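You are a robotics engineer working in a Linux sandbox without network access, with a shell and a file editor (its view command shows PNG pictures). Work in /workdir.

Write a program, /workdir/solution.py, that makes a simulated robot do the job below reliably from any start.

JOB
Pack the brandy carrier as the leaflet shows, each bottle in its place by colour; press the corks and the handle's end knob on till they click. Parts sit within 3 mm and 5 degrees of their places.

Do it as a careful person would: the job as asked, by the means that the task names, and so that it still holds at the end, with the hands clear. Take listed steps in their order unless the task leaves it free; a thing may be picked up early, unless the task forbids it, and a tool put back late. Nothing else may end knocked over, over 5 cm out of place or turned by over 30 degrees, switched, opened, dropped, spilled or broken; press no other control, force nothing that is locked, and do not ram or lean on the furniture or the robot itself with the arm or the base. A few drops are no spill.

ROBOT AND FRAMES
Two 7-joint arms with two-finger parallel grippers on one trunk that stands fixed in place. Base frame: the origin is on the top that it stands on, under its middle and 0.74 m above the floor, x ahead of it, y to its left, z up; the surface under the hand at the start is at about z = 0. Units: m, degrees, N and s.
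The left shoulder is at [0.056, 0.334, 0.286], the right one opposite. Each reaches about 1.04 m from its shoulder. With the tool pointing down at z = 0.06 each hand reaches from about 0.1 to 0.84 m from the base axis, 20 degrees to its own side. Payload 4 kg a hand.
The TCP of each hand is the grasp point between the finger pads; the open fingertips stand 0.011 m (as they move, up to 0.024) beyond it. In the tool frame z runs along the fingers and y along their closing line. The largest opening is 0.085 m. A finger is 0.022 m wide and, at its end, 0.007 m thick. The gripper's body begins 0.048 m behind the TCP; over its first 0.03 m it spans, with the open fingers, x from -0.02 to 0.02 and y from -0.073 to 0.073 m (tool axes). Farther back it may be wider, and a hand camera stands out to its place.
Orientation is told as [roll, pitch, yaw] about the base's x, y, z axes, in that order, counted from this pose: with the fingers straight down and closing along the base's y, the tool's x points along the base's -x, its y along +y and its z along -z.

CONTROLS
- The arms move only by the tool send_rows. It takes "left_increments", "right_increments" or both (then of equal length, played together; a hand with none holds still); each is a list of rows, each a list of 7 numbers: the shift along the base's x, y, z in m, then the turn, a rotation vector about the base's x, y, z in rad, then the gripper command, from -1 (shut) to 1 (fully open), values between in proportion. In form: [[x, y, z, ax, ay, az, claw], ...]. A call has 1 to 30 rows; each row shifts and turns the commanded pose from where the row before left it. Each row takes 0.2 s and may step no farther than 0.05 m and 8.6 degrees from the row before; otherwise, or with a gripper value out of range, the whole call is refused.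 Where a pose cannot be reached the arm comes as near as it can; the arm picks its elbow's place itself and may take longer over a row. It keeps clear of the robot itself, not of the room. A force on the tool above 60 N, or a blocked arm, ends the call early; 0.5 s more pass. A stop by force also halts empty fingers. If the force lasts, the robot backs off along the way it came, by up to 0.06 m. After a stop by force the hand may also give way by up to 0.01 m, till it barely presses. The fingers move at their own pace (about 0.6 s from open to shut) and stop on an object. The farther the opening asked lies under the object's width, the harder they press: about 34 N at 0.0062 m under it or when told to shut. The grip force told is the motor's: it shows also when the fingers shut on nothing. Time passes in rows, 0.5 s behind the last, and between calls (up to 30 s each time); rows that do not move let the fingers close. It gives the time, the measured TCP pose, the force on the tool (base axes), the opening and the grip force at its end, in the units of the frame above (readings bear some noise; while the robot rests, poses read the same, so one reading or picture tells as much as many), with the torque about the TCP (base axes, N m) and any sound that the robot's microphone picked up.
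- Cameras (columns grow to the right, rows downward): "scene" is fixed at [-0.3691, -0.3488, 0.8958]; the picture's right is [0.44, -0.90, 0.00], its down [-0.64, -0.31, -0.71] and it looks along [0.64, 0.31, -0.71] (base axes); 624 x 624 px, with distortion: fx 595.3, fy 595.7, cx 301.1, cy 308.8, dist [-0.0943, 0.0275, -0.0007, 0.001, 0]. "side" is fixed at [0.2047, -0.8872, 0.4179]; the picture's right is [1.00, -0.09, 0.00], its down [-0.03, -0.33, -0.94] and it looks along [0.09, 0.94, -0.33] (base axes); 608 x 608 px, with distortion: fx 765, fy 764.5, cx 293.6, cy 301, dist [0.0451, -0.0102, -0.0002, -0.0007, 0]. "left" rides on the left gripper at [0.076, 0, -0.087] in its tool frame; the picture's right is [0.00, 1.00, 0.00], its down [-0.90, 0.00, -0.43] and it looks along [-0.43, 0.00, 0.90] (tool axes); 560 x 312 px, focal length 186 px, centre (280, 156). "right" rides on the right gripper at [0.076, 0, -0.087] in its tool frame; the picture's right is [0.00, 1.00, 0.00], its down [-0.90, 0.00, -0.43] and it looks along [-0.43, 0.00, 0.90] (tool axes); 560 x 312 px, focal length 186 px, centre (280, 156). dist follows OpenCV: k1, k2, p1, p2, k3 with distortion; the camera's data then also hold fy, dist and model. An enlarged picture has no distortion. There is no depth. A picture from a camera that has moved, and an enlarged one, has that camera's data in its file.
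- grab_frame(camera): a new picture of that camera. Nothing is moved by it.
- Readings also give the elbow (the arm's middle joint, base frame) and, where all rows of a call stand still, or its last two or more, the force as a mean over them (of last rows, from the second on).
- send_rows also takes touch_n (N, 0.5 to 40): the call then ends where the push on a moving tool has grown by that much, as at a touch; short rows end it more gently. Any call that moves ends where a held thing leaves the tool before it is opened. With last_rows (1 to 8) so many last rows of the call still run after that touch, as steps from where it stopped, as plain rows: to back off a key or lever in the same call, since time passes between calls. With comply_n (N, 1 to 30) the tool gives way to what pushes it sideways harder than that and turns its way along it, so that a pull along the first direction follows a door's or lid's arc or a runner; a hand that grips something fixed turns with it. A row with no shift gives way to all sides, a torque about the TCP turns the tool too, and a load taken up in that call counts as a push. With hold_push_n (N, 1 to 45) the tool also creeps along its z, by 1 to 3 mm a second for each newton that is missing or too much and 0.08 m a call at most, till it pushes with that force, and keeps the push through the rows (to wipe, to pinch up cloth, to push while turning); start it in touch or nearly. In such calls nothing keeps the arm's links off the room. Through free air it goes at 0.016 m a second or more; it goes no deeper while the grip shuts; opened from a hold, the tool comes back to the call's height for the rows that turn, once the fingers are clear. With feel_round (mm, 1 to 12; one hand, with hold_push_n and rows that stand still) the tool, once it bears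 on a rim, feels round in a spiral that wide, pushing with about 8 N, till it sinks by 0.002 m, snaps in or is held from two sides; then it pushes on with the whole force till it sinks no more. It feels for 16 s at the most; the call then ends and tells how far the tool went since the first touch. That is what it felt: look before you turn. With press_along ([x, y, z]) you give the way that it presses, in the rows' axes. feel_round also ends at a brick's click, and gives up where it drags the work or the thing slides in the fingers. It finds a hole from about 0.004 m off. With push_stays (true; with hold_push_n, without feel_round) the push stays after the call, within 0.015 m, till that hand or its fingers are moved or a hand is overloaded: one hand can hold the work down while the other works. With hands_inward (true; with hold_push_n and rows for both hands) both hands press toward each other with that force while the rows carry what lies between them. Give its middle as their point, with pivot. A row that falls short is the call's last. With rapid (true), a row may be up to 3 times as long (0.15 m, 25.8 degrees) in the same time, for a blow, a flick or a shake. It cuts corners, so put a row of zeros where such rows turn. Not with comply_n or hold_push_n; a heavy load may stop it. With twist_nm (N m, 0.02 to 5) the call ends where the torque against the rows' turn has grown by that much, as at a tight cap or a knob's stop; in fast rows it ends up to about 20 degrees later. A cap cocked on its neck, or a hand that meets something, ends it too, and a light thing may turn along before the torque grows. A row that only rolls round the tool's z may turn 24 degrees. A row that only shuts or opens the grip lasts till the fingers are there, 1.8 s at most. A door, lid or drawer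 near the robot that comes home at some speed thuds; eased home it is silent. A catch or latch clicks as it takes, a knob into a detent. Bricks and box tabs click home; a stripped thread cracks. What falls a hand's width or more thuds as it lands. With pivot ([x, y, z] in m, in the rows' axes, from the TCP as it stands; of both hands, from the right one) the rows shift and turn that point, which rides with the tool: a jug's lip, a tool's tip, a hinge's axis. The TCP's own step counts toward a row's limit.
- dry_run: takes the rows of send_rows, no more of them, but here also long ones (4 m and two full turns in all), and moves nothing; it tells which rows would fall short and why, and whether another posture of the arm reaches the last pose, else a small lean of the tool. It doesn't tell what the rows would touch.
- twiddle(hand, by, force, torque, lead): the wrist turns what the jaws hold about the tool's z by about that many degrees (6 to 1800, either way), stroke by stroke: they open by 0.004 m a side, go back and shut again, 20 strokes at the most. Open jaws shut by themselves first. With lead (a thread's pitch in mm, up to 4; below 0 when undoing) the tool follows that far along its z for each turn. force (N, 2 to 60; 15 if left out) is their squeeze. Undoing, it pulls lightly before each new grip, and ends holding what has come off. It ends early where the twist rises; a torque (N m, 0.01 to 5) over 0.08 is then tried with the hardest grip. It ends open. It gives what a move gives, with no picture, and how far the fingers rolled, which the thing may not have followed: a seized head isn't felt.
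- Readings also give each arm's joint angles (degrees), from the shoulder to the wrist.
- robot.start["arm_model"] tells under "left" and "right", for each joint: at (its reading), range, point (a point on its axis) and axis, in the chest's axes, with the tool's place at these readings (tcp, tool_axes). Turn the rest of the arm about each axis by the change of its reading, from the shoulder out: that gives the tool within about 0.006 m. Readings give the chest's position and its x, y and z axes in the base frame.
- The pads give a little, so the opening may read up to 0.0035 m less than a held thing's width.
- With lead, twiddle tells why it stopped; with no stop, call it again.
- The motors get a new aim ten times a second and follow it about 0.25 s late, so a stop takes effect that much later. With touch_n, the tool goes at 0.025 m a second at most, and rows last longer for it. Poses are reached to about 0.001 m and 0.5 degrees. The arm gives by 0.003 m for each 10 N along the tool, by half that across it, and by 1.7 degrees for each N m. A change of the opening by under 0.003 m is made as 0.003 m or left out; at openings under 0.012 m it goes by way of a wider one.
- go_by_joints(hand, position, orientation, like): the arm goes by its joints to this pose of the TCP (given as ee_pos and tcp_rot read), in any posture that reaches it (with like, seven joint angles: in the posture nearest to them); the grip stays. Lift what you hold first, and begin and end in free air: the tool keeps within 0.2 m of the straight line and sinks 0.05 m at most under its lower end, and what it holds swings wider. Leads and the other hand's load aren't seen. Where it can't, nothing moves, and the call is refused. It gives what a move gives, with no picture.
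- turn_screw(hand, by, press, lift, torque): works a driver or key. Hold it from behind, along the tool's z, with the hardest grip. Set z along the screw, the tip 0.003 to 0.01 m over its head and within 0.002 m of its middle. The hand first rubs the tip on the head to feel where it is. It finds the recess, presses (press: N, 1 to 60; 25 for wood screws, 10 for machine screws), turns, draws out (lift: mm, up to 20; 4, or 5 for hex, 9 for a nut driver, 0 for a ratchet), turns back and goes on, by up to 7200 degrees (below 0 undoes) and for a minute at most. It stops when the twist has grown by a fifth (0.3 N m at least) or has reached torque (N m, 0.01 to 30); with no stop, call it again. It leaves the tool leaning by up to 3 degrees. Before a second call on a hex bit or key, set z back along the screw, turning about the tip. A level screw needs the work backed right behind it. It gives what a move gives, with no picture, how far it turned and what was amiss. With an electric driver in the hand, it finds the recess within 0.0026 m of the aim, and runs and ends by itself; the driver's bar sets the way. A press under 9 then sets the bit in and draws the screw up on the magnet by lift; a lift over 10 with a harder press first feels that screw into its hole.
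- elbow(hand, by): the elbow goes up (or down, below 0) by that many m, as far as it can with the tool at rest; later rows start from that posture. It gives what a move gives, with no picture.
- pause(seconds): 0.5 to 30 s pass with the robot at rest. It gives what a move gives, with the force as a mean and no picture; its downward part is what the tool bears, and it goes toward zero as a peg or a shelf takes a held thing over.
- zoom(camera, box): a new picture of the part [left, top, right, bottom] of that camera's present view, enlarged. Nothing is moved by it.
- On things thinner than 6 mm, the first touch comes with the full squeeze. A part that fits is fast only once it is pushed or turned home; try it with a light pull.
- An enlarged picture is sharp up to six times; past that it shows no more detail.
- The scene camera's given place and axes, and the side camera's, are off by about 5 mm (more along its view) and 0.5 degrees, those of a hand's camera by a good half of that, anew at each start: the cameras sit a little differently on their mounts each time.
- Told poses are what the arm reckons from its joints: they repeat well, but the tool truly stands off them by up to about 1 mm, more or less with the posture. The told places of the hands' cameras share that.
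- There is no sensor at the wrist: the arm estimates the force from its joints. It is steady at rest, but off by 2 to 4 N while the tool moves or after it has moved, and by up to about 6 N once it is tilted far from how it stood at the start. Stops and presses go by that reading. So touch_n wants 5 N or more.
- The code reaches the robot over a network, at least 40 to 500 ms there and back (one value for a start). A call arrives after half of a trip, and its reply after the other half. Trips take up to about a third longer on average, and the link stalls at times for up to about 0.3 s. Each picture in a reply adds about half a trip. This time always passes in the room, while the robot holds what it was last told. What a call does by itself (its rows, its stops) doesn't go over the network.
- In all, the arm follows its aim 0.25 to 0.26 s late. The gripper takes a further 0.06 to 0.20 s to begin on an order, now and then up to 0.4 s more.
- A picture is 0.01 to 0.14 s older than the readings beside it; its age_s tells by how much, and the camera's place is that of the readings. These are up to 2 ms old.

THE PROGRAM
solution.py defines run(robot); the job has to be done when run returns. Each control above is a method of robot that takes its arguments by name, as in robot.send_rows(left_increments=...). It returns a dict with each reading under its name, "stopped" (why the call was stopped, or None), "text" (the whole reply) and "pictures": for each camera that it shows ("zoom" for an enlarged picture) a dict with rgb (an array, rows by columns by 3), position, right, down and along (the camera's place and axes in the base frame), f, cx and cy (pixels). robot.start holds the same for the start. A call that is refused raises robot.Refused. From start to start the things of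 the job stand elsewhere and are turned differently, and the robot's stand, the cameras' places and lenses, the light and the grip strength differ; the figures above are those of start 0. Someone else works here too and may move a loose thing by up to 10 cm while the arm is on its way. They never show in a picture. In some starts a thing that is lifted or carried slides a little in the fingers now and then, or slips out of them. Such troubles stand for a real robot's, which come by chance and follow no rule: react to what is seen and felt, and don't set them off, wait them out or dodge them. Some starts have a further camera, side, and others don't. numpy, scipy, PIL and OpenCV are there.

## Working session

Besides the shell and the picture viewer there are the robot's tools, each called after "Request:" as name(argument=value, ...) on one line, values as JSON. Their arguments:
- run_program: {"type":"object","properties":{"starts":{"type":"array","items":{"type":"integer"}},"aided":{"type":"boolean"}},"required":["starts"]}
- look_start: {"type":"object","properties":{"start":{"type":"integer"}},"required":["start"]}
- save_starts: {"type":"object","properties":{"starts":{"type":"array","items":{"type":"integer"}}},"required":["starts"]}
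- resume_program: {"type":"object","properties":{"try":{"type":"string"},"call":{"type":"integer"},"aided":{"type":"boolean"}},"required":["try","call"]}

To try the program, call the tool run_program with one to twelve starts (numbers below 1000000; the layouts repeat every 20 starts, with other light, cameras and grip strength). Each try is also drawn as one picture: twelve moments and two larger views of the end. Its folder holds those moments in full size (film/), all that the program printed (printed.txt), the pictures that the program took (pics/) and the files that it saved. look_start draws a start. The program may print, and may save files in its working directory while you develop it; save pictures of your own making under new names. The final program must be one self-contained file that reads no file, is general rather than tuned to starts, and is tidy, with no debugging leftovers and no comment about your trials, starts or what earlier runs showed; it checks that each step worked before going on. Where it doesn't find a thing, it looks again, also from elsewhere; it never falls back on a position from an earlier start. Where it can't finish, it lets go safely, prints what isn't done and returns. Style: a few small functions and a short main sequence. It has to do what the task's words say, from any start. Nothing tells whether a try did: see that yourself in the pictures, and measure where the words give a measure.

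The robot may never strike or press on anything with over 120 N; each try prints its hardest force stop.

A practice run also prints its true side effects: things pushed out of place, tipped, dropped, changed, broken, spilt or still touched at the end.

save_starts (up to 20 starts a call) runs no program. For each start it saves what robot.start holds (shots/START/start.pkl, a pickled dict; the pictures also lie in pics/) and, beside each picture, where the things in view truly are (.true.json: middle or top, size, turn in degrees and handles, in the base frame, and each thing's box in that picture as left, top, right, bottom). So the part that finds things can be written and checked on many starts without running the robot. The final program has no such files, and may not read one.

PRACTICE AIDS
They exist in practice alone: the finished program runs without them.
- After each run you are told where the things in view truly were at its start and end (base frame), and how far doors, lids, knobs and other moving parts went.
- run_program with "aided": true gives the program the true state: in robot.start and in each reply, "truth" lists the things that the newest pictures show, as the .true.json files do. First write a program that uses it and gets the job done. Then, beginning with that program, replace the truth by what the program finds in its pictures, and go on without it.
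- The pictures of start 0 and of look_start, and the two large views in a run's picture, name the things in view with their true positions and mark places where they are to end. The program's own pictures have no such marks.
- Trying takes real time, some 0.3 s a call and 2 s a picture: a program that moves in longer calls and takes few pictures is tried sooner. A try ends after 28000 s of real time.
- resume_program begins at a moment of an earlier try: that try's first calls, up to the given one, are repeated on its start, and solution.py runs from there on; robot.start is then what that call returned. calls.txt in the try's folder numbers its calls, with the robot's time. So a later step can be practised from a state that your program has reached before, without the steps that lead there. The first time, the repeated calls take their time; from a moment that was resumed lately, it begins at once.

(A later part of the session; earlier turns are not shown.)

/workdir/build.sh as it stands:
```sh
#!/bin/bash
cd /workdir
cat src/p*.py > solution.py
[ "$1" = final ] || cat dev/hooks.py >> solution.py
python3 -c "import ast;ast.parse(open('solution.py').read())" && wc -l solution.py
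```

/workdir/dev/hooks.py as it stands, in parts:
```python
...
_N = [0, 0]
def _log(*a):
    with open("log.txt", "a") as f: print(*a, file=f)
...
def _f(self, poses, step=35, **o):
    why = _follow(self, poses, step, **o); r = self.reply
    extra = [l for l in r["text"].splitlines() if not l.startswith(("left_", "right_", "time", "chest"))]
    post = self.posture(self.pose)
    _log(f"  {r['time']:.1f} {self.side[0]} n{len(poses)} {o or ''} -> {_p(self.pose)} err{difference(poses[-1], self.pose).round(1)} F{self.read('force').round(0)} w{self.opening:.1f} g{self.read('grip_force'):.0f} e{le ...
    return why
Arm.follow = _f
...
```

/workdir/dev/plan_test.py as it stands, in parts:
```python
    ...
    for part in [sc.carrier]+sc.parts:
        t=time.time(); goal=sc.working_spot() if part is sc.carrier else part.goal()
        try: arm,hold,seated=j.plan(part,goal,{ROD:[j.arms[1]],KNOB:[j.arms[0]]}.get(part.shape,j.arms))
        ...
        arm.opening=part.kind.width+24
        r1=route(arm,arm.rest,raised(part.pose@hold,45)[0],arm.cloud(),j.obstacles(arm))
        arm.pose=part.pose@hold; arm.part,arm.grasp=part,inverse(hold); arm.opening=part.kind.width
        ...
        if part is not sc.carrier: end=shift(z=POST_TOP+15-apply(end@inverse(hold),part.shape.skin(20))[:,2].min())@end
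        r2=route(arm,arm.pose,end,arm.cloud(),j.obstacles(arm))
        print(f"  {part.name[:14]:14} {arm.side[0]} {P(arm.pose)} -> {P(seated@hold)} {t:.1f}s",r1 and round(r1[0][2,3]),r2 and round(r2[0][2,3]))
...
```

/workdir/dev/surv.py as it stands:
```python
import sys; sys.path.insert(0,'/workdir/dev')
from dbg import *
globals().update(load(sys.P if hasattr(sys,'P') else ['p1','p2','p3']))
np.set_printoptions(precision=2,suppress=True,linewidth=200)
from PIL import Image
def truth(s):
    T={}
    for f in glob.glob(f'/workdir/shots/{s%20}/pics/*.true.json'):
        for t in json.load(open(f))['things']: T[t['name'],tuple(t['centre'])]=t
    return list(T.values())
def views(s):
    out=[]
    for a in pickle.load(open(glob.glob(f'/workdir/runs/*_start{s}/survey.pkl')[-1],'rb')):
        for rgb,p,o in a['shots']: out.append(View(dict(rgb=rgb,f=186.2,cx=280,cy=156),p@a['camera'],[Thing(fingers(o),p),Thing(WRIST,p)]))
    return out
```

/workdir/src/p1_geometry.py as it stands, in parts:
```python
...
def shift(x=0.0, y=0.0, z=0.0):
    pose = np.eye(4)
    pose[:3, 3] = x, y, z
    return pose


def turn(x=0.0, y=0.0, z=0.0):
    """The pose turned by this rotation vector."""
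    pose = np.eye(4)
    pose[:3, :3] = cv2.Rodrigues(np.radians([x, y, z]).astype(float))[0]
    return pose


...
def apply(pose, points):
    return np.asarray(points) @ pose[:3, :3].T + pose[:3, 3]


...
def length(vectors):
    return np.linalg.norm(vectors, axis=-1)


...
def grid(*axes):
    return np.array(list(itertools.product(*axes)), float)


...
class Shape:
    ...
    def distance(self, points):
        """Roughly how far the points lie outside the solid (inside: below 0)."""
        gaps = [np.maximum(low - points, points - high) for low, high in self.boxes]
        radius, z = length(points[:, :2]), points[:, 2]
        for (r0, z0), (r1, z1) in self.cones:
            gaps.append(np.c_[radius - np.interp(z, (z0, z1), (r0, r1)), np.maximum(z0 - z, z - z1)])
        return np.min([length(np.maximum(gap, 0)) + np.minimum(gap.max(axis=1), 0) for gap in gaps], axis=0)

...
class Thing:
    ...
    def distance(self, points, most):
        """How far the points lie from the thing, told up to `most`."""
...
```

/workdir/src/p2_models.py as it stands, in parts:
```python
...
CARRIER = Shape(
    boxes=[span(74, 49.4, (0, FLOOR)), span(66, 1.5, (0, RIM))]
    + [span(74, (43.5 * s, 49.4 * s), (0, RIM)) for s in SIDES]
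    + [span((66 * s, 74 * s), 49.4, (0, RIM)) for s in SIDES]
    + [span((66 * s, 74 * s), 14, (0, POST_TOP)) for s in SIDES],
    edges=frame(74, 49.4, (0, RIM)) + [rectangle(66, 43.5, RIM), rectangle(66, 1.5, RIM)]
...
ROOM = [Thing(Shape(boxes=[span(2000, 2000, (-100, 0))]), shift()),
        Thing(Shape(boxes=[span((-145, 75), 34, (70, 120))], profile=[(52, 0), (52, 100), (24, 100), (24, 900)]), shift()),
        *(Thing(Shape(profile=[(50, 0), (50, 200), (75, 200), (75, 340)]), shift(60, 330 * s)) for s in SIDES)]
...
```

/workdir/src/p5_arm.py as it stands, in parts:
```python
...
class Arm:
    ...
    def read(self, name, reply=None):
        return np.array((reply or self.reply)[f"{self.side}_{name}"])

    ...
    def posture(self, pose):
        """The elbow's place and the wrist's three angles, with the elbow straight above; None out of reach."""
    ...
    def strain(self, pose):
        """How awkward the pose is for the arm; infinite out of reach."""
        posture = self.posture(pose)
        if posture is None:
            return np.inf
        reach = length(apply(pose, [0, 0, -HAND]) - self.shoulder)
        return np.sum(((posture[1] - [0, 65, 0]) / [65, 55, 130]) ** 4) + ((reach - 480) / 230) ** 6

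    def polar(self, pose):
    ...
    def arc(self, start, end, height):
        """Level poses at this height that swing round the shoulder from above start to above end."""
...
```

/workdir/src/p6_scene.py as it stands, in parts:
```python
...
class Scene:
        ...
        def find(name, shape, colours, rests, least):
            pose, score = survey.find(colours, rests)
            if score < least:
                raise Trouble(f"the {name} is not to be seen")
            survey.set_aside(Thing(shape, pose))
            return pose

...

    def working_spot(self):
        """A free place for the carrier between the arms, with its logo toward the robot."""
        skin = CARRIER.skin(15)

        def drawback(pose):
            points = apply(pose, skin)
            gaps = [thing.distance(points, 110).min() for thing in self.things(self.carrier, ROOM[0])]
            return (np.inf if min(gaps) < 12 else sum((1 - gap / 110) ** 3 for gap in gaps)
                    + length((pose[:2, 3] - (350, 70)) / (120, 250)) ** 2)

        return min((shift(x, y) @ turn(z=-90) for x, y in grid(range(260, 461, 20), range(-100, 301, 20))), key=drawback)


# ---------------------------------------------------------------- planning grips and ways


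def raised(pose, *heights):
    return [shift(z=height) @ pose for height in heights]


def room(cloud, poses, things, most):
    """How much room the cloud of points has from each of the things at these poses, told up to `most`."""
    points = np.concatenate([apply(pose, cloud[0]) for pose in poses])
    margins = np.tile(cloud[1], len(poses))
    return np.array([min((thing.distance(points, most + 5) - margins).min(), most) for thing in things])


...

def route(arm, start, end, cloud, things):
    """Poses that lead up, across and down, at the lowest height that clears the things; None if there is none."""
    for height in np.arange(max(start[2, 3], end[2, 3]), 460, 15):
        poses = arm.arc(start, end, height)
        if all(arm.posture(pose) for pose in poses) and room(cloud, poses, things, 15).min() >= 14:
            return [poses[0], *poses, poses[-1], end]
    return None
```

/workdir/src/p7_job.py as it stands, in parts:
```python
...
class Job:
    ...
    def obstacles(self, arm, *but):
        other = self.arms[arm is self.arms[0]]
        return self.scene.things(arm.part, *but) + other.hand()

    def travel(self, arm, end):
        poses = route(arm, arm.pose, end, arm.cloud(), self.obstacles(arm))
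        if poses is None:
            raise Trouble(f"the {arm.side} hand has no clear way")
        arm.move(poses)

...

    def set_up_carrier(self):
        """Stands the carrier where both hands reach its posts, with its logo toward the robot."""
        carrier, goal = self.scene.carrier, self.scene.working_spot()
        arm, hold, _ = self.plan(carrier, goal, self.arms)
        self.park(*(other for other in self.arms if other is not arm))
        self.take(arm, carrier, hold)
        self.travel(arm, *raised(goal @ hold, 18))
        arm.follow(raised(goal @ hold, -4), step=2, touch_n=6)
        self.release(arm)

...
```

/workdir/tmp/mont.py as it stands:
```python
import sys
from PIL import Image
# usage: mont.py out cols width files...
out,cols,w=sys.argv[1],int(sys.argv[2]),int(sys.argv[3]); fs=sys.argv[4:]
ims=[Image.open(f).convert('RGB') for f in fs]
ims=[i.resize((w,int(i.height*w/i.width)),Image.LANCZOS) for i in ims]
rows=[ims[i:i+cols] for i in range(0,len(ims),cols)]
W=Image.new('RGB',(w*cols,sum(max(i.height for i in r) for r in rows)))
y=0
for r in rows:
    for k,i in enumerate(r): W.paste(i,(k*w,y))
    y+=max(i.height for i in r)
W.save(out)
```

```bash
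cd /workdir && python3 - <<'EOF'
p='src/p6_scene.py'; s=open(p).read()
i=s.index('    def working_spot'); j=s.index('\n# ---------------------------------------------------------------- planning')
s=s[:i].rstrip('\n')+'\n\n'+s[j:]
i=s.index('def route')
s=s[:i]+'''def route(arm, end, things):
    """Poses that lead the hand up, across and down, at the lowest height that clears the things; None if none does."""
    least, cloud = max(min(arm.pose[2, 3], end[2, 3]), min(end[2, 3], 310) if arm.part else 210), arm.cloud()
    for height in np.arange(least, 460, 15):
        poses = arm.arc(arm.pose, end, height)
        if all(arm.posture(pose) for pose in poses) and room(cloud, poses, things, 15).min() >= 14:
            return [poses[0], *poses, poses[-1], end]
    return None
'''
open(p,'w').write(s)
p='src/p5_arm.py'; s=open(p).read()
s=s.replace('''        return np.sum(((posture[1] - [0, 65, 0]) / [65, 55, 130]) ** 4) + ((reach - 480) / 230) ** 6
''','''        across = min(self.sign * pose[1, 3], 0)
        return np.sum(((posture[1] - [0, 65, 0]) / [65, 55, 130]) ** 4) + ((reach - 480) / 230) ** 6 + (across / 200) ** 2
''')
open(p,'w').write(s)
p='src/p7_job.py'; s=open(p).read()
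s=s.replace("route(arm, arm.pose, end, arm.cloud(), self.obstacles(arm))","route(arm, end, self.obstacles(arm))")
s=s.replace('''    def set_up_carrier(self):''','''    def working_spot(self):
        """A free place for the carrier, its logo toward the robot, where both hands reach the handle's ends."""
        skin, things = CARRIER.skin(15), self.scene.things(self.scene.carrier, ROOM[0])

        def drawback(pose):
            gaps = np.array([thing.distance(apply(pose, skin), 110).min() for thing in things])
            strains = [arm.strain(pose @ part.seat @ stop @ part.kind.holds[0][1])
                       for arm, part in zip(self.arms, self.scene.parts[::-1]) for stop in part.kind.stops]
            return (np.inf if gaps.min() < 12 else np.sum((1 - gaps / 110) ** 3) + max(strains)
                    + length((pose[:2, 3] - (350, 70)) / (150, 300)) ** 2)

        return min((shift(x, y) @ turn(z=-90) for x, y in grid(range(260, 461, 20), range(-100, 301, 20))), key=drawback)

    def set_up_carrier(self):''')
s=s.replace("self.scene.carrier, self.scene.working_spot()","self.scene.carrier, self.working_spot()")
open(p,'w').write(s)
p='dev/plan_test.py'; s=open(p).read()
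s=s.replace("sc.working_spot()","j.working_spot()").replace("route(arm,arm.rest,raised(part.pose@hold,45)[0],arm.cloud(),j.obstacles(arm))","route(arm,raised(part.pose@hold,45)[0],j.obstacles(arm))").replace("route(arm,arm.pose,end,arm.cloud(),j.obstacles(arm))","route(arm,end,j.obstacles(arm))")
open(p,'w').write(s)
EOF
python3 dev/plan_test.py 0 1 2 3 4 5 6 7 8 9 > tmp/plan.txt; grep -E "start|None|room|carrier|rod" tmp/plan.txt; sed -n 1,18p tmp/plan.txt
```

```text
start 0 leaflet [448. 452.]
  carrier        l [234.  31. 166.] h18 t0 -> [280.  90. 166.] h0 t0 0.6s 211 184
  rod            r [ 400. -293.   41.] h-90 t-30 -> [280.  62. 167.] h-90 t-30 0.0s 210 210
start 1 leaflet [600. 316.]
  carrier        r [332.  62. 167.] h91 t0 -> [280. -30. 166.] h0 t0 0.6s 212 184
  rod            r [ 500. -343.   42.] h-90 t-25 -> [280. -56. 168.] h-90 t-25 0.0s 210 211
start 2 leaflet [548. 300.]
  carrier        l [381. 100. 166.] h-2 t0 -> [360. 110. 166.] h0 t0 0.6s 211 184
  rod            r [ 500. -345.   41.] h-90 t-30 -> [360. -58. 167.] h-90 t-30 0.1s 210 210
start 3 leaflet [548. 388.]
  carrier        l [393. 185. 166.] h-65 t0 -> [340. 210. 166.] h0 t-0 0.6s 211 184
  rod            r [ 500. -245.   41.] h-90 t-30 -> [340.  42. 167.] h-90 t-30 0.1s 210 210
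start 4 leaflet [576. 312.]
  carrier        l [305. 185. 167.] h-15 t0 -> [320.  50. 166.] h180 t-0 0.6s 212 184
  rod            r [ 500. -293.   41.] h-90 t-30 -> [320.  22. 167.] h-90 t-30 0.1s 210 210
start 5 leaflet [476. 348.]
  carrier        r [198. -12. 167.] h168 t0 -> [260. -30. 166.] h0 t-0 0.6s 212 244
   there is no room to move the rod
start 6 leaflet [480. 288.]
  carrier        l [205. -26. 167.] h191 t0 -> [420. 150. 166.] h0 t0 0.6s 212 304
  yellow bottle  l [134. 254. 124.] h-45 t-30 -> [390.  75. 132.] h210 t-30 1.0s 210 None
  rod            r [ 400. -393.   41.] h-90 t-30 -> [420. -18. 167.] h-90 t-30 0.0s 210 210
start 7 leaflet [588. 228.]
  carrier        r [394.  65. 167.] h174 t0 -> [380. -90. 166.] h0 t0 0.6s 212 260
  rod            r [ 500. -393.   41.] h-90 t-30 -> [ 380. -118.  167.] h-90 t-30 0.0s 210 210
start 8 leaflet [452. 296.]
  carrier        r [294.  52. 167.] h167 t0 -> [300. -50. 166.] h0 t0 0.6s 212 214
  blue bottle's  l [ 196. -280.   36.] h270 t0 -> [322. -25. 150.] h240 t0 0.8s None 220
  rod            r [ 400. -393.   41.] h-90 t-30 -> [300. -78. 167.] h-90 t-30 0.0s 210 210
start 9 leaflet [564. 232.]
  carrier        l [421. -27. 167.] h-55 t0 -> [400. -10. 166.] h0 t0 0.5s 212 184
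  rod            r [ 500. -497.   41.] h-90 t-30 -> [ 400. -178.  167.] h-90 t-30 0.0s 210 210
   there is no room to move the knob
start 0 leaflet [448. 452.]
  carrier        l [234.  31. 166.] h18 t0 -> [280.  90. 166.] h0 t0 0.6s 211 184
  card           l [ 346. -124.   59.] h0 t-25 -> [307. 182.  63.] h0 t-25 0.7s 225 239
  card           r [346. -74.  59.] h0 t-25 -> [253. 138.  63.] h180 t-25 0.8s 210 239
  red bottle     l [351. 352. 124.] h0 t-10 -> [304. 203. 132.] h-60 t-10 0.2s 210 308
  black bottle   l [392. 148. 122.] h-30 t0 -> [302. 160. 130.] h-45 t0 0.1s 210 306
  blue bottle    l [190. 306. 124.] h-15 t-20 -> [305. 120. 132.] h60 t-20 0.6s 210 308
  purple bottle  l [330. 453. 124.] h30 t-10 -> [256. 203. 132.] h240 t-10 0.5s 210 308
  yellow bottle  l [242. 441. 124.] h30 t-10 -> [259. 158. 132.] h-45 t-10 0.1s 210 308
  green bottle   r [107. 207. 124.] h-15 t-10 -> [256. 117. 132.] h135 t-10 1.4s 330 308
  red bottle's c l [394.  58.  36.] h-45 t-10 -> [305. 203. 149.] h-45 t-10 0.7s 210 220
  black bottle's l [272. -31.  36.] h270 t-10 -> [302. 157. 149.] h-90 t-10 0.9s 210 220
  blue bottle's  r [ 379. -364.   36.] h0 t-10 -> [303. 118. 149.] h75 t-10 0.6s 210 220
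  purple bottle' r [63. 85. 35.] h60 t-20 -> [253. 201. 148.] h225 t-20 1.9s 210 219
  yellow bottle' l [ 256. -232.   36.] h-75 t0 -> [258. 160. 150.] h-45 t0 1.1s 255 220
  green bottle's l [ 66. -70.  35.] h-75 t-20 -> [262. 111. 148.] h-45 t-20 2.0s 210 219
  rod            r [ 400. -293.   41.] h-90 t-30 -> [280.  62. 167.] h-90 t-30 0.0s 210 210
  knob           l [400. -33.  47.] h-90 t0 -> [280. 247. 173.] h-90 t0 0.0s 240 216
```

```bash
cd /workdir && ./build.sh
```

```text
996 solution.py
```

Request:
run_program(starts=[1], aided=true)

```text
start 1: the program ran to its end; ended at 472 s after 195 calls; force stops 0; side effects: none; picture: runs/009_start1/film.png
truly, at the start (base frame, m): bottle carrier middle [0.262, 0.061, 0.085], turned 1.0 degrees; divider card middle [0.42, -0.125, 0.029], turned 0.0 degrees; divider card middle [0.42, -0.175, 0.029], turned 0.0 degrees; plum brandy bottle middle [0.497, 0.393, 0.059], turned -100.0 degrees; quince brandy bottle middle [0.34, 0.437, 0.059], turned 61.0 degrees; sage brandy bottle middle [0.3, 0.277, 0.059], turned 66.0 degrees; cherry liqueur bottle middle [0.446, 0.201, 0.059], turned -24.0 degrees; walnut liqueur bottle middle [0.439, 0.121, 0.059], turned 165.0 degrees; fig brandy bottle middle [0.386, 0.289, 0.059], turned 158.0 degrees; handle rod middle [0.501, -0.25, 0.026], turned 0.0 degrees; cork middle [0.415, 0.064, 0.013], turned -16.0 degrees; cork middle [0.286, 0.185, 0.013], turned -36.0 degrees; cork middle [0.381, -0.269, 0.013], turned -155.0 degrees; cork middle [0.368, -0.022, 0.013], turned 112.0 degrees; cork middle [0.091, -0.117, 0.013], turned -156.0 degrees; cork middle [0.327, -0.38, 0.013], turned -126.0 degrees
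truly, at the end (base frame, m): bottle carrier middle [0.281, 0.04, 0.085], turned -90.0 degrees; divider card middle [0.281, 0.017, 0.033], turned -1.0 degrees; divider card middle [0.282, 0.062, 0.033], turned -1.0 degrees; plum brandy bottle middle [0.259, 0.084, 0.067], turned 110.0 degrees; quince brandy bottle middle [0.259, 0.04, 0.067], turned 0.0 degrees; sage brandy bottle middle [0.258, -0.005, 0.067], turned 110.0 degrees; cherry liqueur bottle middle [0.305, 0.084, 0.067], turned -69.0 degrees; walnut liqueur bottle middle [0.303, 0.04, 0.067], turned 150.0 degrees; fig brandy bottle middle [0.303, -0.005, 0.067], turned -157.0 degrees; handle rod middle [0.501, -0.25, 0.026], turned 0.0 degrees; cork middle [0.415, 0.064, 0.013], turned -16.0 degrees; cork middle [0.286, 0.185, 0.013], turned -36.0 degrees; cork middle [0.365, -0.274, 0.013], turned 125.0 degrees; cork middle [0.368, -0.022, 0.013], turned 112.0 degrees; cork middle [0.091, -0.117, 0.013], turned -156.0 degrees; cork middle [0.327, -0.38, 0.013], turned -126.0 degrees
Not done: the right hand stopped on its way: stopped in row 11 (right hand): the held thing left the tool; the commanded pose is now the measured one
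```

```bash
cd /workdir/runs/009_start1 && wc -l log.txt && sed -n '1,200p' log.txt | cut -c1-200 | awk 'NR>=22 && NR<=100'; echo ...; tail -22 log.txt | cut -c1-330
```

```text
246 log.txt
  86.6 l n21  -> [479.5  60.3 380.4] h-9.9 t5.0 err[-0.5  0.3  0.4 -0.4  0.1  0.1] F[-1.  1.  0.] w85.3 g0 e27  left joints allow a turn about the tool's z of: [240.0, -160.0] | head pan, tilt: [4.5, 
take_stock  
  fit5 carrier share 0.46 d[ 1.73 -0.22  0.02  0.    0.   -2.59] at [261.74  59.9    0.02] yaw 1.4 cpu 2.2
  stock [('carrier', [262.0, 60.0]), ('card', [419.0, -176.0]), ('card', [419.0, -126.0]), ('red bottle', [444.0, 200.0]), ('black bottle', [436.0, 116.0]), ('blue bottle', [384.0, 288.0]), ('purple b
find_front
  96.3 l n29  -> [259.8 489.9 379.8] h40.2 t10.1 err[-0.2 -0.1 -0.2  0.1 -0.   0.2] F[ 1. -1. -0.] w85.3 g0 e46  left joints allow a turn about the tool's z of: [260.0, -250.0] | head pan, tilt: [4.5,
  104.5 r n32  -> [ 219.3 -199.7  299.4] h31.2 t12.2 err[ 0.2 -0.3  0.1  0.  -0.2 -0.2] F[-0. -1.  1.] w85.3 g0 e84  right joints allow a turn about the tool's z of: [180.0, -280.0] | head pan, tilt: 
  fit6 carrier share 0.85 d[-0.26  0.92 -0.45  0.    0.    0.17] at [261.46  60.82  -0.43] yaw 1.6 cpu 0.3
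set_up_carrier
plan carrier  
  plan right pick [331.4  62.7 166.1] h91.6 t0.0 put [280.  -30.  166.5] h0.0 t0.0 cpu 0.1
take right carrier 
  107.2 r n1  -> [ 219.6 -199.6  299.4] h31.2 t12.2 err[ 0.1 -0.1 -0.1  0.   0.1 -0.1] F[-0. -1.  1.] w32.1 g0 e84  right joints allow a turn about the tool's z of: [180.0, -280.0] | head pan, tilt: [
  111.9 r n18  -> [331.3  62.8 211.5] h91.3 t0.2 err[-0.2  0.1  0.4  0.2  0.2 -0.3] F[ 0. -0.  2.] w32.1 g0 e87  right joints allow a turn about the tool's z of: [260.0, -190.0] | head pan, tilt: [4.5
  fit7 carrier share 0.87 d[ 0.81 -1.13  0.53  0.    0.   -0.07] at [262.27  59.69   0.1 ] yaw 1.5 cpu 0.4
  113.7 r n2  -> [332.1  61.8 211.8] h91.7 t0.2 err[-0.1  0.2  0.2  0.2  0.1  0.2] F[1. 0. 2.] w32.1 g0 e87  right joints allow a turn about the tool's z of: [270.0, -190.0] | head pan, tilt: [4.5, 60
  116.3 r n1 {'touch_n': 7} -> [332.4  61.7 166.4] h91.7 t-0.3 err[ 0.2  0.1 -0.2 -0.3  0.1  0.2] F[0. 0. 1.] w32.1 g0 e90  right joints allow a turn about the tool's z of: [260.0, -190.0] | head pan,
  117.6 r n1  -> [332.5  61.6 166.3] h91.3 t-0.3 err[ 0.1 -0.1 -0.1 -0.  -0.  -0.4] F[0. 1. 1.] w8.0 g32 e90  right joints allow a turn about the tool's z of: [260.0, -190.0] | head pan, tilt: [4.5, 6
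  121.7 r n17  -> [279.8 -30.  184.8] h0.4 t-0.3 err[-0.2 -0.   0.3 -0.3  0.3  0.4] F[-1.  1.  1.] w8.0 g32 e27  right joints allow a turn about the tool's z of: [130.0, -300.0] | head pan, tilt: [4.5
  124.8 r n1 {'touch_n': 6} -> [280.2 -29.7 166.7] h-0.1 t0.1 err[ 0.2  0.3  4.2  0.1 -0.1 -0.1] F[-1. -1. -0.] w8.0 g32 e27 stopped in row 12 (right hand): the force on the tool changed by as much as
release right
  125.9 r n1  -> [279.1 -29.7 166.8] h0.0 t0.1 err[-1.1  0.   0.1  0.  -0.   0.1] F[-1. -0.  1.] w17.6 g0 e28  right joints allow a turn about the tool's z of: [200.0, -300.0] | head pan, tilt: [4.5, 
  127.5 r n1  -> [279.3 -29.9 211.1] h-0.1 t0.1 err[ 0.2 -0.2 -0.7 -0.   0.  -0.1] F[-1. -0.  1.] w17.6 g0 e24  right joints allow a turn about the tool's z of: [130.0, -300.0] | head pan, tilt: [4.5,
pack card
plan card  
  plan right pick [ 446. -176.   59.] h0.0 t-25.0 put [307.7  63.1  63.6] h0.1 t-24.6 cpu 0.6
take right card 
  129.4 r n1  -> [279.3 -29.9 210.9] h0.0 t0.1 err[ 0.   0.  -0.2  0.  -0.   0.1] F[-1. -0.  1.] w26.7 g0 e24  right joints allow a turn about the tool's z of: [130.0, -300.0] | head pan, tilt: [4.5, 
  134.0 r n17  -> [ 446.1 -175.4  104. ] h-0.0 t-24.9 err[ 0.1  0.6  0.  -0.2 -0.1 -0. ] F[0. 0. 2.] w26.7 g0 e26  right joints allow a turn about the tool's z of: [210.0, -250.0] | head pan, tilt: [4
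  fit8 card share 0.92 d[-0.2   0.81  0.56  0.    0.    0.08] at [ 418.8  -175.19    4.56] yaw 0.1 cpu 0.1
  135.5 r n2  -> [ 446.3 -175.8  105.2] h-0.0 t-25.2 err[ 0.6 -0.7  0.7 -0.2  0.2 -0.1] F[-1. -1.  0.] w26.7 g0 e26  right joints allow a turn about the tool's z of: [210.0, -250.0] | head pan, tilt: 
  138.1 r n1 {'touch_n': 7} -> [ 444.8 -174.4   59. ] h0.0 t-25.2 err[-0.9  0.7 -0.5  0.4  0.2 -0.1] F[ 0. -0.  3.] w26.7 g0 e27  right joints allow a turn about the tool's z of: [210.0, -250.0] | hea
  139.4 r n1  -> [ 444.7 -174.7   58.9] h-0.0 t-24.7 err[-0.1 -0.3 -0.1 -0.1 -0.5 -0.1] F[ 0. -1.  3.] w2.8 g27 e27  right joints allow a turn about the tool's z of: [210.0, -250.0] | head pan, tilt: 
insert right card 
  143.9 r n14  -> [304.8  64.3 238.6] h0.1 t-24.5 err[-0.6  0.8 -0.2  0.   0.2  0.1] F[1. 2. 0.] w2.8 g27 e34  right joints allow a turn about the tool's z of: [150.0, -280.0] | head pan, tilt: [4.5, 
  fit9 carrier share 0.71 d[ 0.78  0.01  0.22  0.   -0.   -0.11] at [281.22  39.76   0.72] yaw -90.0 cpu 0.4
  fit10 card share 0.98 d[-0.26 -0.2  -1.95  0.53 -0.72 -0.06] at [279.    64.34 186.29] yaw 0.1 cpu 0.1
  145.6 r n1  -> [306.1  62.1 237.7] h0.0 t-23.9 err[ 1.1 -0.4  0.5 -0.   0.3 -0. ] F[0. 0. 1.] w2.8 g27 e33  right joints allow a turn about the tool's z of: [150.0, -280.0] | head pan, tilt: [4.5, 6
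  151.3 r n1 {'touch_n': 7} -> [305.3  62.3 116.9] h0.0 t-23.5 err[-0.5 -0.2 -0.5 -0.  -0.1 -0. ] F[-0. -1.  3.] w2.8 g27 e39  right joints allow a turn about the tool's z of: [170.0, -280.0] | head p
  fit11 carrier share 0.67 d[-0.05  0.1  -0.14 -0.   -0.   -0.03] at [281.32  39.81   0.59] yaw -90.0 cpu 0.5
  fit12 card share 0.73 d[ 0.51 -0.21  0.44 -0.04 -0.43  0.33] at [280.71  62.44  64.35] yaw -0.2 cpu 0.3
  153.7 r n1  -> [305.7  62.8 117.9] h-0.0 t-23.5 err[ 0.1  0.5  0.1 -0.1  0.3 -0.3] F[ 0. -0.  3.] w2.8 g27 e38  right joints allow a turn about the tool's z of: [170.0, -280.0] | head pan, tilt: [4.
  161.2 r n1 {'touch_n': 7} -> [306.9  63.1  63.1] h0.6 t-23.5 err[ 0.9  0.8  5.3 -0.1  0.3  0.3] F[ 1.  0. 11.] w2.8 g26 e40  right joints allow a turn about the tool's z of: [170.0, -270.0] | head p
release right
  163.2 r n1  -> [306.9  63.1  63.2] h0.6 t-23.5 err[0.  0.  0.1 0.  0.  0. ] F[1. 2. 1.] w12.7 g0 e40  right joints allow a turn about the tool's z of: [170.0, -270.0] | head pan, tilt: [4.5, 60.4]
  164.7 r n1  -> [306.1  62.3 104.8] h0.5 t-22.9 err[-0.8 -0.8 -3.4  0.1 -0.6 -0. ] F[-0. -2.  0.] w12.7 g0 e38  right joints allow a turn about the tool's z of: [170.0, -280.0] | head pan, tilt: [4.5
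pack card
plan card  
  plan right pick [ 446. -126.   59.] h0.0 t-25.0 put [307.8  17.3  63.7] h-0.0 t-24.6 cpu 0.7
take right card 
  166.4 r n1  -> [305.8  62.4 104. ] h0.6 t-23.0 err[-0.3  0.1 -0.8 -0.1  0.1  0. ] F[-1. -2.  0.] w26.7 g0 e38  right joints allow a turn about the tool's z of: [170.0, -280.0] | head pan, tilt: [4.5
  170.9 r n13  -> [ 446.5 -125.8  103.8] h-0.2 t-25.0 err[ 0.6  0.2 -0.2  0.3 -0.  -0.2] F[-1.  1.  3.] w26.7 g0 e26  right joints allow a turn about the tool's z of: [200.0, -250.0] | head pan, tilt:
  fit13 card share 0.88 d[-0.38  0.65  0.5   0.    0.    0.08] at [ 418.62 -125.35    4.5 ] yaw 0.1 cpu 0.1
  172.4 r n2  -> [ 445.1 -125.7  104.5] h0.2 t-24.8 err[-0.5 -0.4  0.1 -0.3 -0.2  0.1] F[-2.  1.  0.] w26.7 g0 e25  right joints allow a turn about the tool's z of: [200.0, -250.0] | head pan, tilt: [
  175.1 r n1 {'touch_n': 7} -> [ 444.5 -125.5   59.2] h0.3 t-25.0 err[-1.1 -0.2 -0.2  0.2  0.   0.2] F[-1.  1.  4.] w26.7 g0 e26  right joints allow a turn about the tool's z of: [200.0, -250.0] | hea
  176.4 r n1  -> [ 445.  -125.7   60. ] h0.2 t-25.5 err[ 0.5 -0.2  0.8 -0.   0.5 -0.1] F[-0.  1.  4.] w2.8 g27 e26  right joints allow a turn about the tool's z of: [200.0, -250.0] | head pan, tilt: [
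insert right card 
  180.4 r n12  -> [305.9  17.4 239.8] h0.1 t-24.7 err[-0.1  0.5 -0.2  0.1 -0.4 -0. ] F[0. 0. 2.] w2.8 g27 e32  right joints allow a turn about the tool's z of: [150.0, -280.0] | head pan, tilt: [4.5, 
  fit14 carrier share 0.75 d[-0.03  0.3   0.   -0.    0.   -0.12] at [281.62  39.84   0.59] yaw -90.1 cpu 0.4
  fit15 card share 0.94 d[-0.71  0.4  -1.82  0.22  0.59 -0.05] at [281.03  17.98 185.2 ] yaw -0.0 cpu 0.1
  182.1 r n1  -> [305.8  17.5 238. ] h0.1 t-25.7 err[-0.3  0.2 -0.   0.1  0.   0. ] F[-0.  1.  2.] w2.8 g27 e32  right joints allow a turn about the tool's z of: [150.0, -280.0] | head pan, tilt: [4.5
  187.6 r n1 {'touch_n': 7} -> [306.1  17.1 117.9] h0.1 t-25.7 err[-0.9 -0.2 -0.4 -0.3  0.   0. ] F[-1.  1.  3.] w2.8 g27 e36  right joints allow a turn about the tool's z of: [180.0, -280.0] | head p
  fit16 carrier share 0.65 d[ 0.01 -0.25  0.   -0.   -0.   -0.09] at [281.37  39.83   0.6 ] yaw -90.2 cpu 0.5
  fit17 card share 0.74 d[ 1.25  0.05  0.04  0.03  0.46 -0.03] at [281.96  16.81  63.96] yaw -0.0 cpu 0.3
  190.0 r n1  -> [306.2  17.2 119.2] h-0.2 t-26.5 err[ 0.6 -0.1  0.2  0.2  0.4 -0.2] F[1. 1. 2.] w2.8 g27 e37  right joints allow a turn about the tool's z of: [180.0, -280.0] | head pan, tilt: [4.5, 
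  197.5 r n1 {'touch_n': 7} -> [305.8  17.1  63.6] h-0.2 t-26.1 err[-0.2 -0.2  4.6 -0.4 -0.  -0.1] F[ 0. -1.  9.] w2.8 g27 e38  right joints allow a turn about the tool's z of: [180.0, -280.0] | head 
release right
  199.1 r n1  -> [305.7  17.   63.6] h-0.2 t-26.1 err[-0.1 -0.1  0.   0.   0.   0. ] F[0. 0. 2.] w12.7 g0 e38  right joints allow a turn about the tool's z of: [180.0, -280.0] | head pan, tilt: [4.5, 
  200.3 r n1  -> [305.3  16.6 105.7] h-0.2 t-26.0 err[-0.4 -0.4 -2.9 -0.  -0.1  0. ] F[-0.  2.  2.] w12.7 g0 e36  right joints allow a turn about the tool's z of: [180.0, -280.0] | head pan, tilt: [4.
pack red bottle
plan red bottle  
  plan left pick [446.6 199.3 123.5] h-15.0 t-10.0 put [304.5  82.4 132.3] h-60.2 t-9.8 cpu 0.2
  209.4 r n31  -> [ 259.7 -489.1  379.8] h-40.0 t10.0 err[-0.3  0.9 -0.2 -0.2  0.1 -0. ] F[-1. -0. -1.] w12.7 g0 e51  right joints allow a turn about the tool's z of: [180.0, -260.0] | head pan, tilt:
take left red bottle 
  210.6 l n1  -> [259.9 489.8 379.8] h40.1 t10.1 err[ 0.1 -0.1  0.  -0.  -0.  -0.1] F[ 1. -1. -1.] w45.2 g0 e46  left joints allow a turn about the tool's z of: [260.0, -180.0] | head pan, tilt: [4.5,
  217.0 l n23  -> [446.8 199.6 167.7] h-14.7 t-10.2 err[ 0.1  0.3 -0.8  0.1  0.2  0.3] F[ 0.  2. -2.] w45.2 g0 e19  left joints allow a turn about the tool's z of: [240.0, -230.0] | head pan, tilt: [4
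  fit18 red bottle share 0.82 d[ 0.67  0.19 -0.46  0.    0.   -0.08] at [444.67 200.19  -0.46] yaw -0.1 cpu 0.1
  218.6 l n2  -> [447.6 198.9 168.4] h-15.2 t-10.1 err[ 0.3 -0.6  0.3  0.1  0.1 -0.1] F[-0.  1.  0.] w45.2 g0 e18  left joints allow a turn about the tool's z of: [240.0, -230.0] | head pan, tilt: [4.
  221.2 l n1 {'touch_n': 7} -> [446.7 200.1 123.1] h-15.2 t-10.1 err[-0.6  0.6  0.   0.1  0.1 -0.1] F[-0. -1. -0.] w45.2 g0 e19  left joints allow a turn about the tool's z of: [240.0, -240.0] | head 
...
  fit47 carrier share 0.71 d[-0.44 -0.5  -0.36 -0.   -0.    0.38] at [280.48  40.48  -1.81] yaw -90.3 cpu 0.5
  fit48 green bottle share 0.73 d[-0.1   0.08  0.22  0.22 -0.05  0.04] at [257.62  -4.37  63.5 ] yaw 44.4 cpu 0.3
  435.1 l n1  -> [254.9  -3.  188.6] h-45.6 t10.4 err[-0.7  0.4  0.3 -0.3 -0.2 -0. ] F[-1.  2. -3.] w20.4 g32 e89  left joints allow a turn about the tool's z of: [260.0, -160.0] | head pan, tilt: [4.5, 60.4]
  443.0 l n1 {'touch_n': 7} -> [255.8  -3.3 131.6] h-45.8 t9.8 err[-0.2  0.1  5.3  0.2  0.1 -0.2] F[1. 1. 0.] w20.4 g31 e97 stopped in row 2 (left hand): the force on the tool changed by as much as was asked; the commanded pose now lies on the row's line, as far along as the tool got left joints allow a turn about the tool's z o
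release left
  444.1 l n1  -> [255.7  -3.2 131.7] h-45.8 t9.9 err[-0.1  0.1  0.1 -0.1 -0.1 -0. ] F[ 1.  1. -0.] w31.6 g0 e96  left joints allow a turn about the tool's z of: [260.0, -220.0] | head pan, tilt: [4.5, 60.4]
  445.6 l n1  -> [254.8  -3.4 176.4] h-45.8 t9.9 err[-0.9 -0.2 -0.3  0.   0.   0. ] F[-0.  2. -2.] w31.6 g0 e90  left joints allow a turn about the tool's z of: [260.0, -210.0] | head pan, tilt: [4.5, 60.4]
pack red bottle's cork
plan red bottle's cork  
  plan right pick [ 382.9 -267.2   36.2] h15.0 t-10.0 put [304.3  83.2 147.6] h-45.3 t-9.7 cpu 0.8
  456.2 l n38  -> [259.4 489.7 380.3] h39.9 t9.9 err[-0.6 -0.3  0.3 -0.1  0.  -0.1] F[-1.  1.  2.] w31.6 g0 e10  left joints allow a turn about the tool's z of: [260.0, -250.0] | head pan, tilt: [4.5, 60.4]
take right red bottle's cork 
  457.4 r n1  -> [ 259.9 -489.   379.6] h-39.9 t9.8 err[ 0.2  0.1 -0.2  0.1  0.2  0.1] F[-1. -1. -1.] w48.0 g0 e51  right joints allow a turn about the tool's z of: [180.0, -260.0] | head pan, tilt: [4.5, 60.4]
  463.7 r n21  -> [ 382.7 -266.5   81.3] h15.0 t-10.1 err[-0.2  0.8  0.  -0.1  0.1  0. ] F[1. 0. 3.] w48.0 g0 e10  right joints allow a turn about the tool's z of: [250.0, -250.0] | head pan, tilt: [4.5, 60.4]
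  fit49 red bottle's cork share 0.70 d[-0.17 -1.48 -0.98  0.    0.    0.04] at [ 379.83 -269.48   -0.98] yaw 0.0 cpu 0.1
  465.4 r n2  -> [ 382.7 -269.3   80.6] h15.0 t-10.0 err[-0.  -0.6  0.3 -0.1 -0.  -0. ] F[-1.  0.  2.] w48.0 g0 e9  right joints allow a turn about the tool's z of: [250.0, -240.0] | head pan, tilt: [4.5, 60.4]
  468.1 r n1 {'touch_n': 7} -> [ 382.7 -268.3   35.4] h15.0 t-10.0 err[-0.   0.4  0.1 -0.1 -0.  -0. ] F[ 0. -1.  2.] w48.0 g0 e9  right joints allow a turn about the tool's z of: [250.0, -240.0] | head pan, tilt: [4.5, 60.4]
  469.3 r n1  -> [ 382.6 -268.4   35.3] h15.0 t-10.0 err[-0.1 -0.1 -0.1  0.   0.   0. ] F[ 0. -1.  2.] w23.7 g32 e9  right joints allow a turn about the tool's z of: [250.0, -240.0] | head pan, tilt: [4.5, 60.4]
insert right red bottle's cork 
  472.1 r n19  -> [ 382.  -190.7  220.3] h2.0 t-9.9 err[  78.1 -274.2   -0.    -0.     0.2   47.3] F[-0.  0.  2.] w0.0 g26 e11 stopped in row 11 (right hand): the held thing left the tool; the commanded pose is now the measured one right joints allow a turn about the tool's z of: [170.0, -270.0] | head pan, tilt: [4.5, 60.4] | h
TROUBLE in insert: the right hand stopped on its way: stopped in row 11 (right hand): the held thing left the tool; the commanded pose is now the measured one
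TROUBLE in pack: the right hand stopped on its way: stopped in row 11 (right hand): the held thing left the tool; the commanded pose is now the measured one
```

View /workdir/runs/009_start1/film.png

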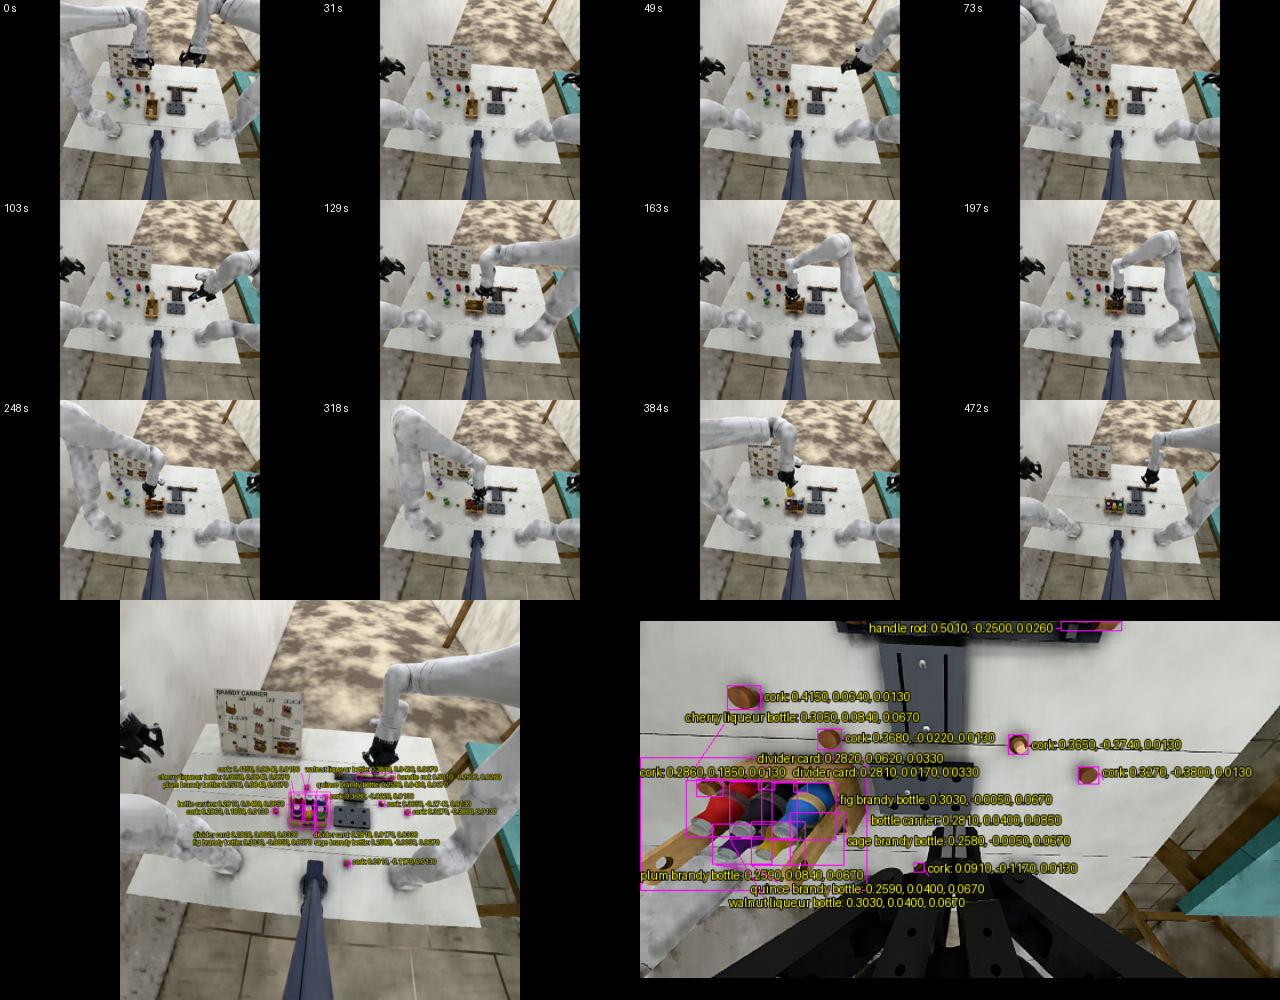

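```bash
cd /workdir
tail -12 runs/009_start1/calls.txt | cut -c1-250; ls runs/009_start1 | grep -v fit; grep -E "fit[0-9]+ (carrier|.* bottle)" runs/009_start1/log.txt | cut -c1-140 | sed -n 8,30p; grep -c touch_n runs/009_start1/log.txt
python3 - <<'EOF'
p='dev/hooks.py'; s=open(p).read()
s=s.replace('''not l.startswith(("left_", "right_", "time", "chest"))]''','''not l.startswith(("left_", "right_", "time", "chest", "left joints", "right joints", "head", "stopped in"))]
    if _N[1] == 0: _N[1] = 1; _log(list(r), r["text"])
    if why: why = why[:16] + why[why.find("):") + 1:][:40]''')
s=s.replace('''why or "", " | ".join(extra)[:260])
    return why''','''why or "", " | ".join(extra)[:260])
    return r["stopped"] if why and r["stopped"] else why''')
open(p,'w').write(s)
EOF
```

```text
184 443.0 s send_rows
185 444.1 s send_rows
186 445.6 s send_rows
187 453.1 s send_rows
188 456.2 s send_rows
189 457.4 s send_rows
190 463.7 s send_rows
191 464.1 s zoom
192 465.4 s send_rows
193 468.1 s send_rows
194 469.3 s send_rows
195 472.1 s send_rows
calls.txt
film
film.png
log.txt
pics
printed.txt
solution.py
  fit18 red bottle share 0.82 d[ 0.67  0.19 -0.46  0.    0.   -0.08] at [444.67 200.19  -0.46] yaw -0.1 cpu 0.1
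  fit19 carrier share 0.82 d[ 0.48 -1.24 -1.74  0.   -0.   -0.08] at [280.15  39.36  -1.15] yaw -90.3 cpu 0.3
  fit20 red bottle share 0.83 d[-0.61 -0.15  1.16  0.12  0.13 -0.01] at [302.99  84.01 183.43] yaw -45.3 cpu 0.1
  fit21 carrier share 0.85 d[-0.31 -0.36 -0.18 -0.    0.   -0.09] at [279.79  39.66  -1.33] yaw -90.4 cpu 0.4
  fit22 red bottle share 0.82 d[-0.01 -0.12 -0.45 -0.15  0.13  0.03] at [301.87  83.89  65.16] yaw -45.3 cpu 0.3
  fit23 black bottle share 0.78 d[ 2.13  4.65 -0.42  0.    0.   -0.11] at [438.13 120.65  -0.42] yaw -0.1 cpu 0.1
  fit24 black bottle share 0.77 d[ 0.06  0.33 -0.15  0.    0.   -0.11] at [438.19 120.98  -0.57] yaw -0.2 cpu 0.1
  fit25 carrier share 0.82 d[ 0.07  0.59 -0.08  0.   -0.   -0.09] at [280.38  39.59  -1.41] yaw -90.5 cpu 0.3
  fit26 black bottle share 0.89 d[-0.52 -0.21  0.27 -0.08  0.11  0.02] at [301.25  38.32 183.66] yaw -15.4 cpu 0.1
  fit27 carrier share 0.87 d[-0.33 -0.33 -0.24 -0.    0.    0.04] at [280.06  39.92  -1.65] yaw -90.5 cpu 0.5
  fit28 black bottle share 0.86 d[ 0.12 -0.06 -0.11  0.03  0.01  0.01] at [301.79  39.68  64.27] yaw -15.4 cpu 0.3
  fit29 blue bottle share 0.80 d[ 1.04  0.7  -0.16  0.    0.    0.05] at [385.04 288.7   -0.16] yaw 0.0 cpu 0.1
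  fit30 carrier share 0.83 d[-0.24  0.04 -0.14  0.   -0.   -0.01] at [280.1   40.16  -1.8 ] yaw -90.5 cpu 0.3
  fit31 blue bottle share 0.86 d[-0.37  0.28 -0.36  0.04  0.01 -0.02] at [300.19  -5.63 184.48] yaw 44.8 cpu 0.1
  fit32 carrier share 0.82 d[ 0.19 -0.26  0.47  0.    0.    0.02] at [279.83  39.98  -1.33] yaw -90.5 cpu 0.5
  fit33 blue bottle share 0.80 d[-0.19 -0.01  0.37  0.09  0.05 -0.02] at [301.07  -5.2   63.21] yaw 44.4 cpu 0.3
  fit34 purple bottle share 0.83 d[ 0.9   4.11 -0.32  0.    0.    0.1 ] at [496.9  392.11  -0.32] yaw 0.1 cpu 0.1
  fit35 carrier share 0.69 d[-0.04  0.28  0.1  -0.    0.    0.09] at [280.11  40.02  -1.23] yaw -90.4 cpu 0.3
  fit36 purple bottle share 0.88 d[-0.65  0.2   0.73 -0.03  0.11 -0.01] at [257.31  85.92 183.19] yaw -150.2 cpu 0.1
  fit37 carrier share 0.67 d[-0.28  0.2   0.18 -0.   -0.    0.08] at [280.31  40.3   -1.05] yaw -90.3 cpu 0.5
  fit38 purple bottle share 0.89 d[-0.01  0.17 -0.16  0.14  0.06 -0.04] at [256.75  85.49  64.3 ] yaw -150.3 cpu 0.3
  fit39 yellow bottle share 0.80 d[-0.63  3.89 -0.13  0.    0.    0.04] at [339.37 435.89  -0.13] yaw 0.0 cpu 0.1
  fit40 carrier share 0.71 d[ 0.73  0.14  0.16  0.    0.   -0.21] at [280.44  39.57  -0.89] yaw -90.5 cpu 0.3
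27
```

```bash
cd /workdir/runs/009_start1 && python3 ../../tmp/mont.py ../../tmp/m.png 3 1800 fit012.jpg fit047.jpg fit048.jpg
```

```text
(no output)
```

View /workdir/tmp/m.png

```text
read_image /workdir/tmp/m.png failed: ret.returncode=1, ret.stderr=b'convert: the picture is 5400x2005 pixels; each side may be at most 4096\n'
```

```bash
cd /workdir/runs/009_start1 && python3 ../../tmp/mont.py ../../tmp/m.png 3 620 fit012.jpg fit047.jpg fit048.jpg
```

```text
(no output)
```

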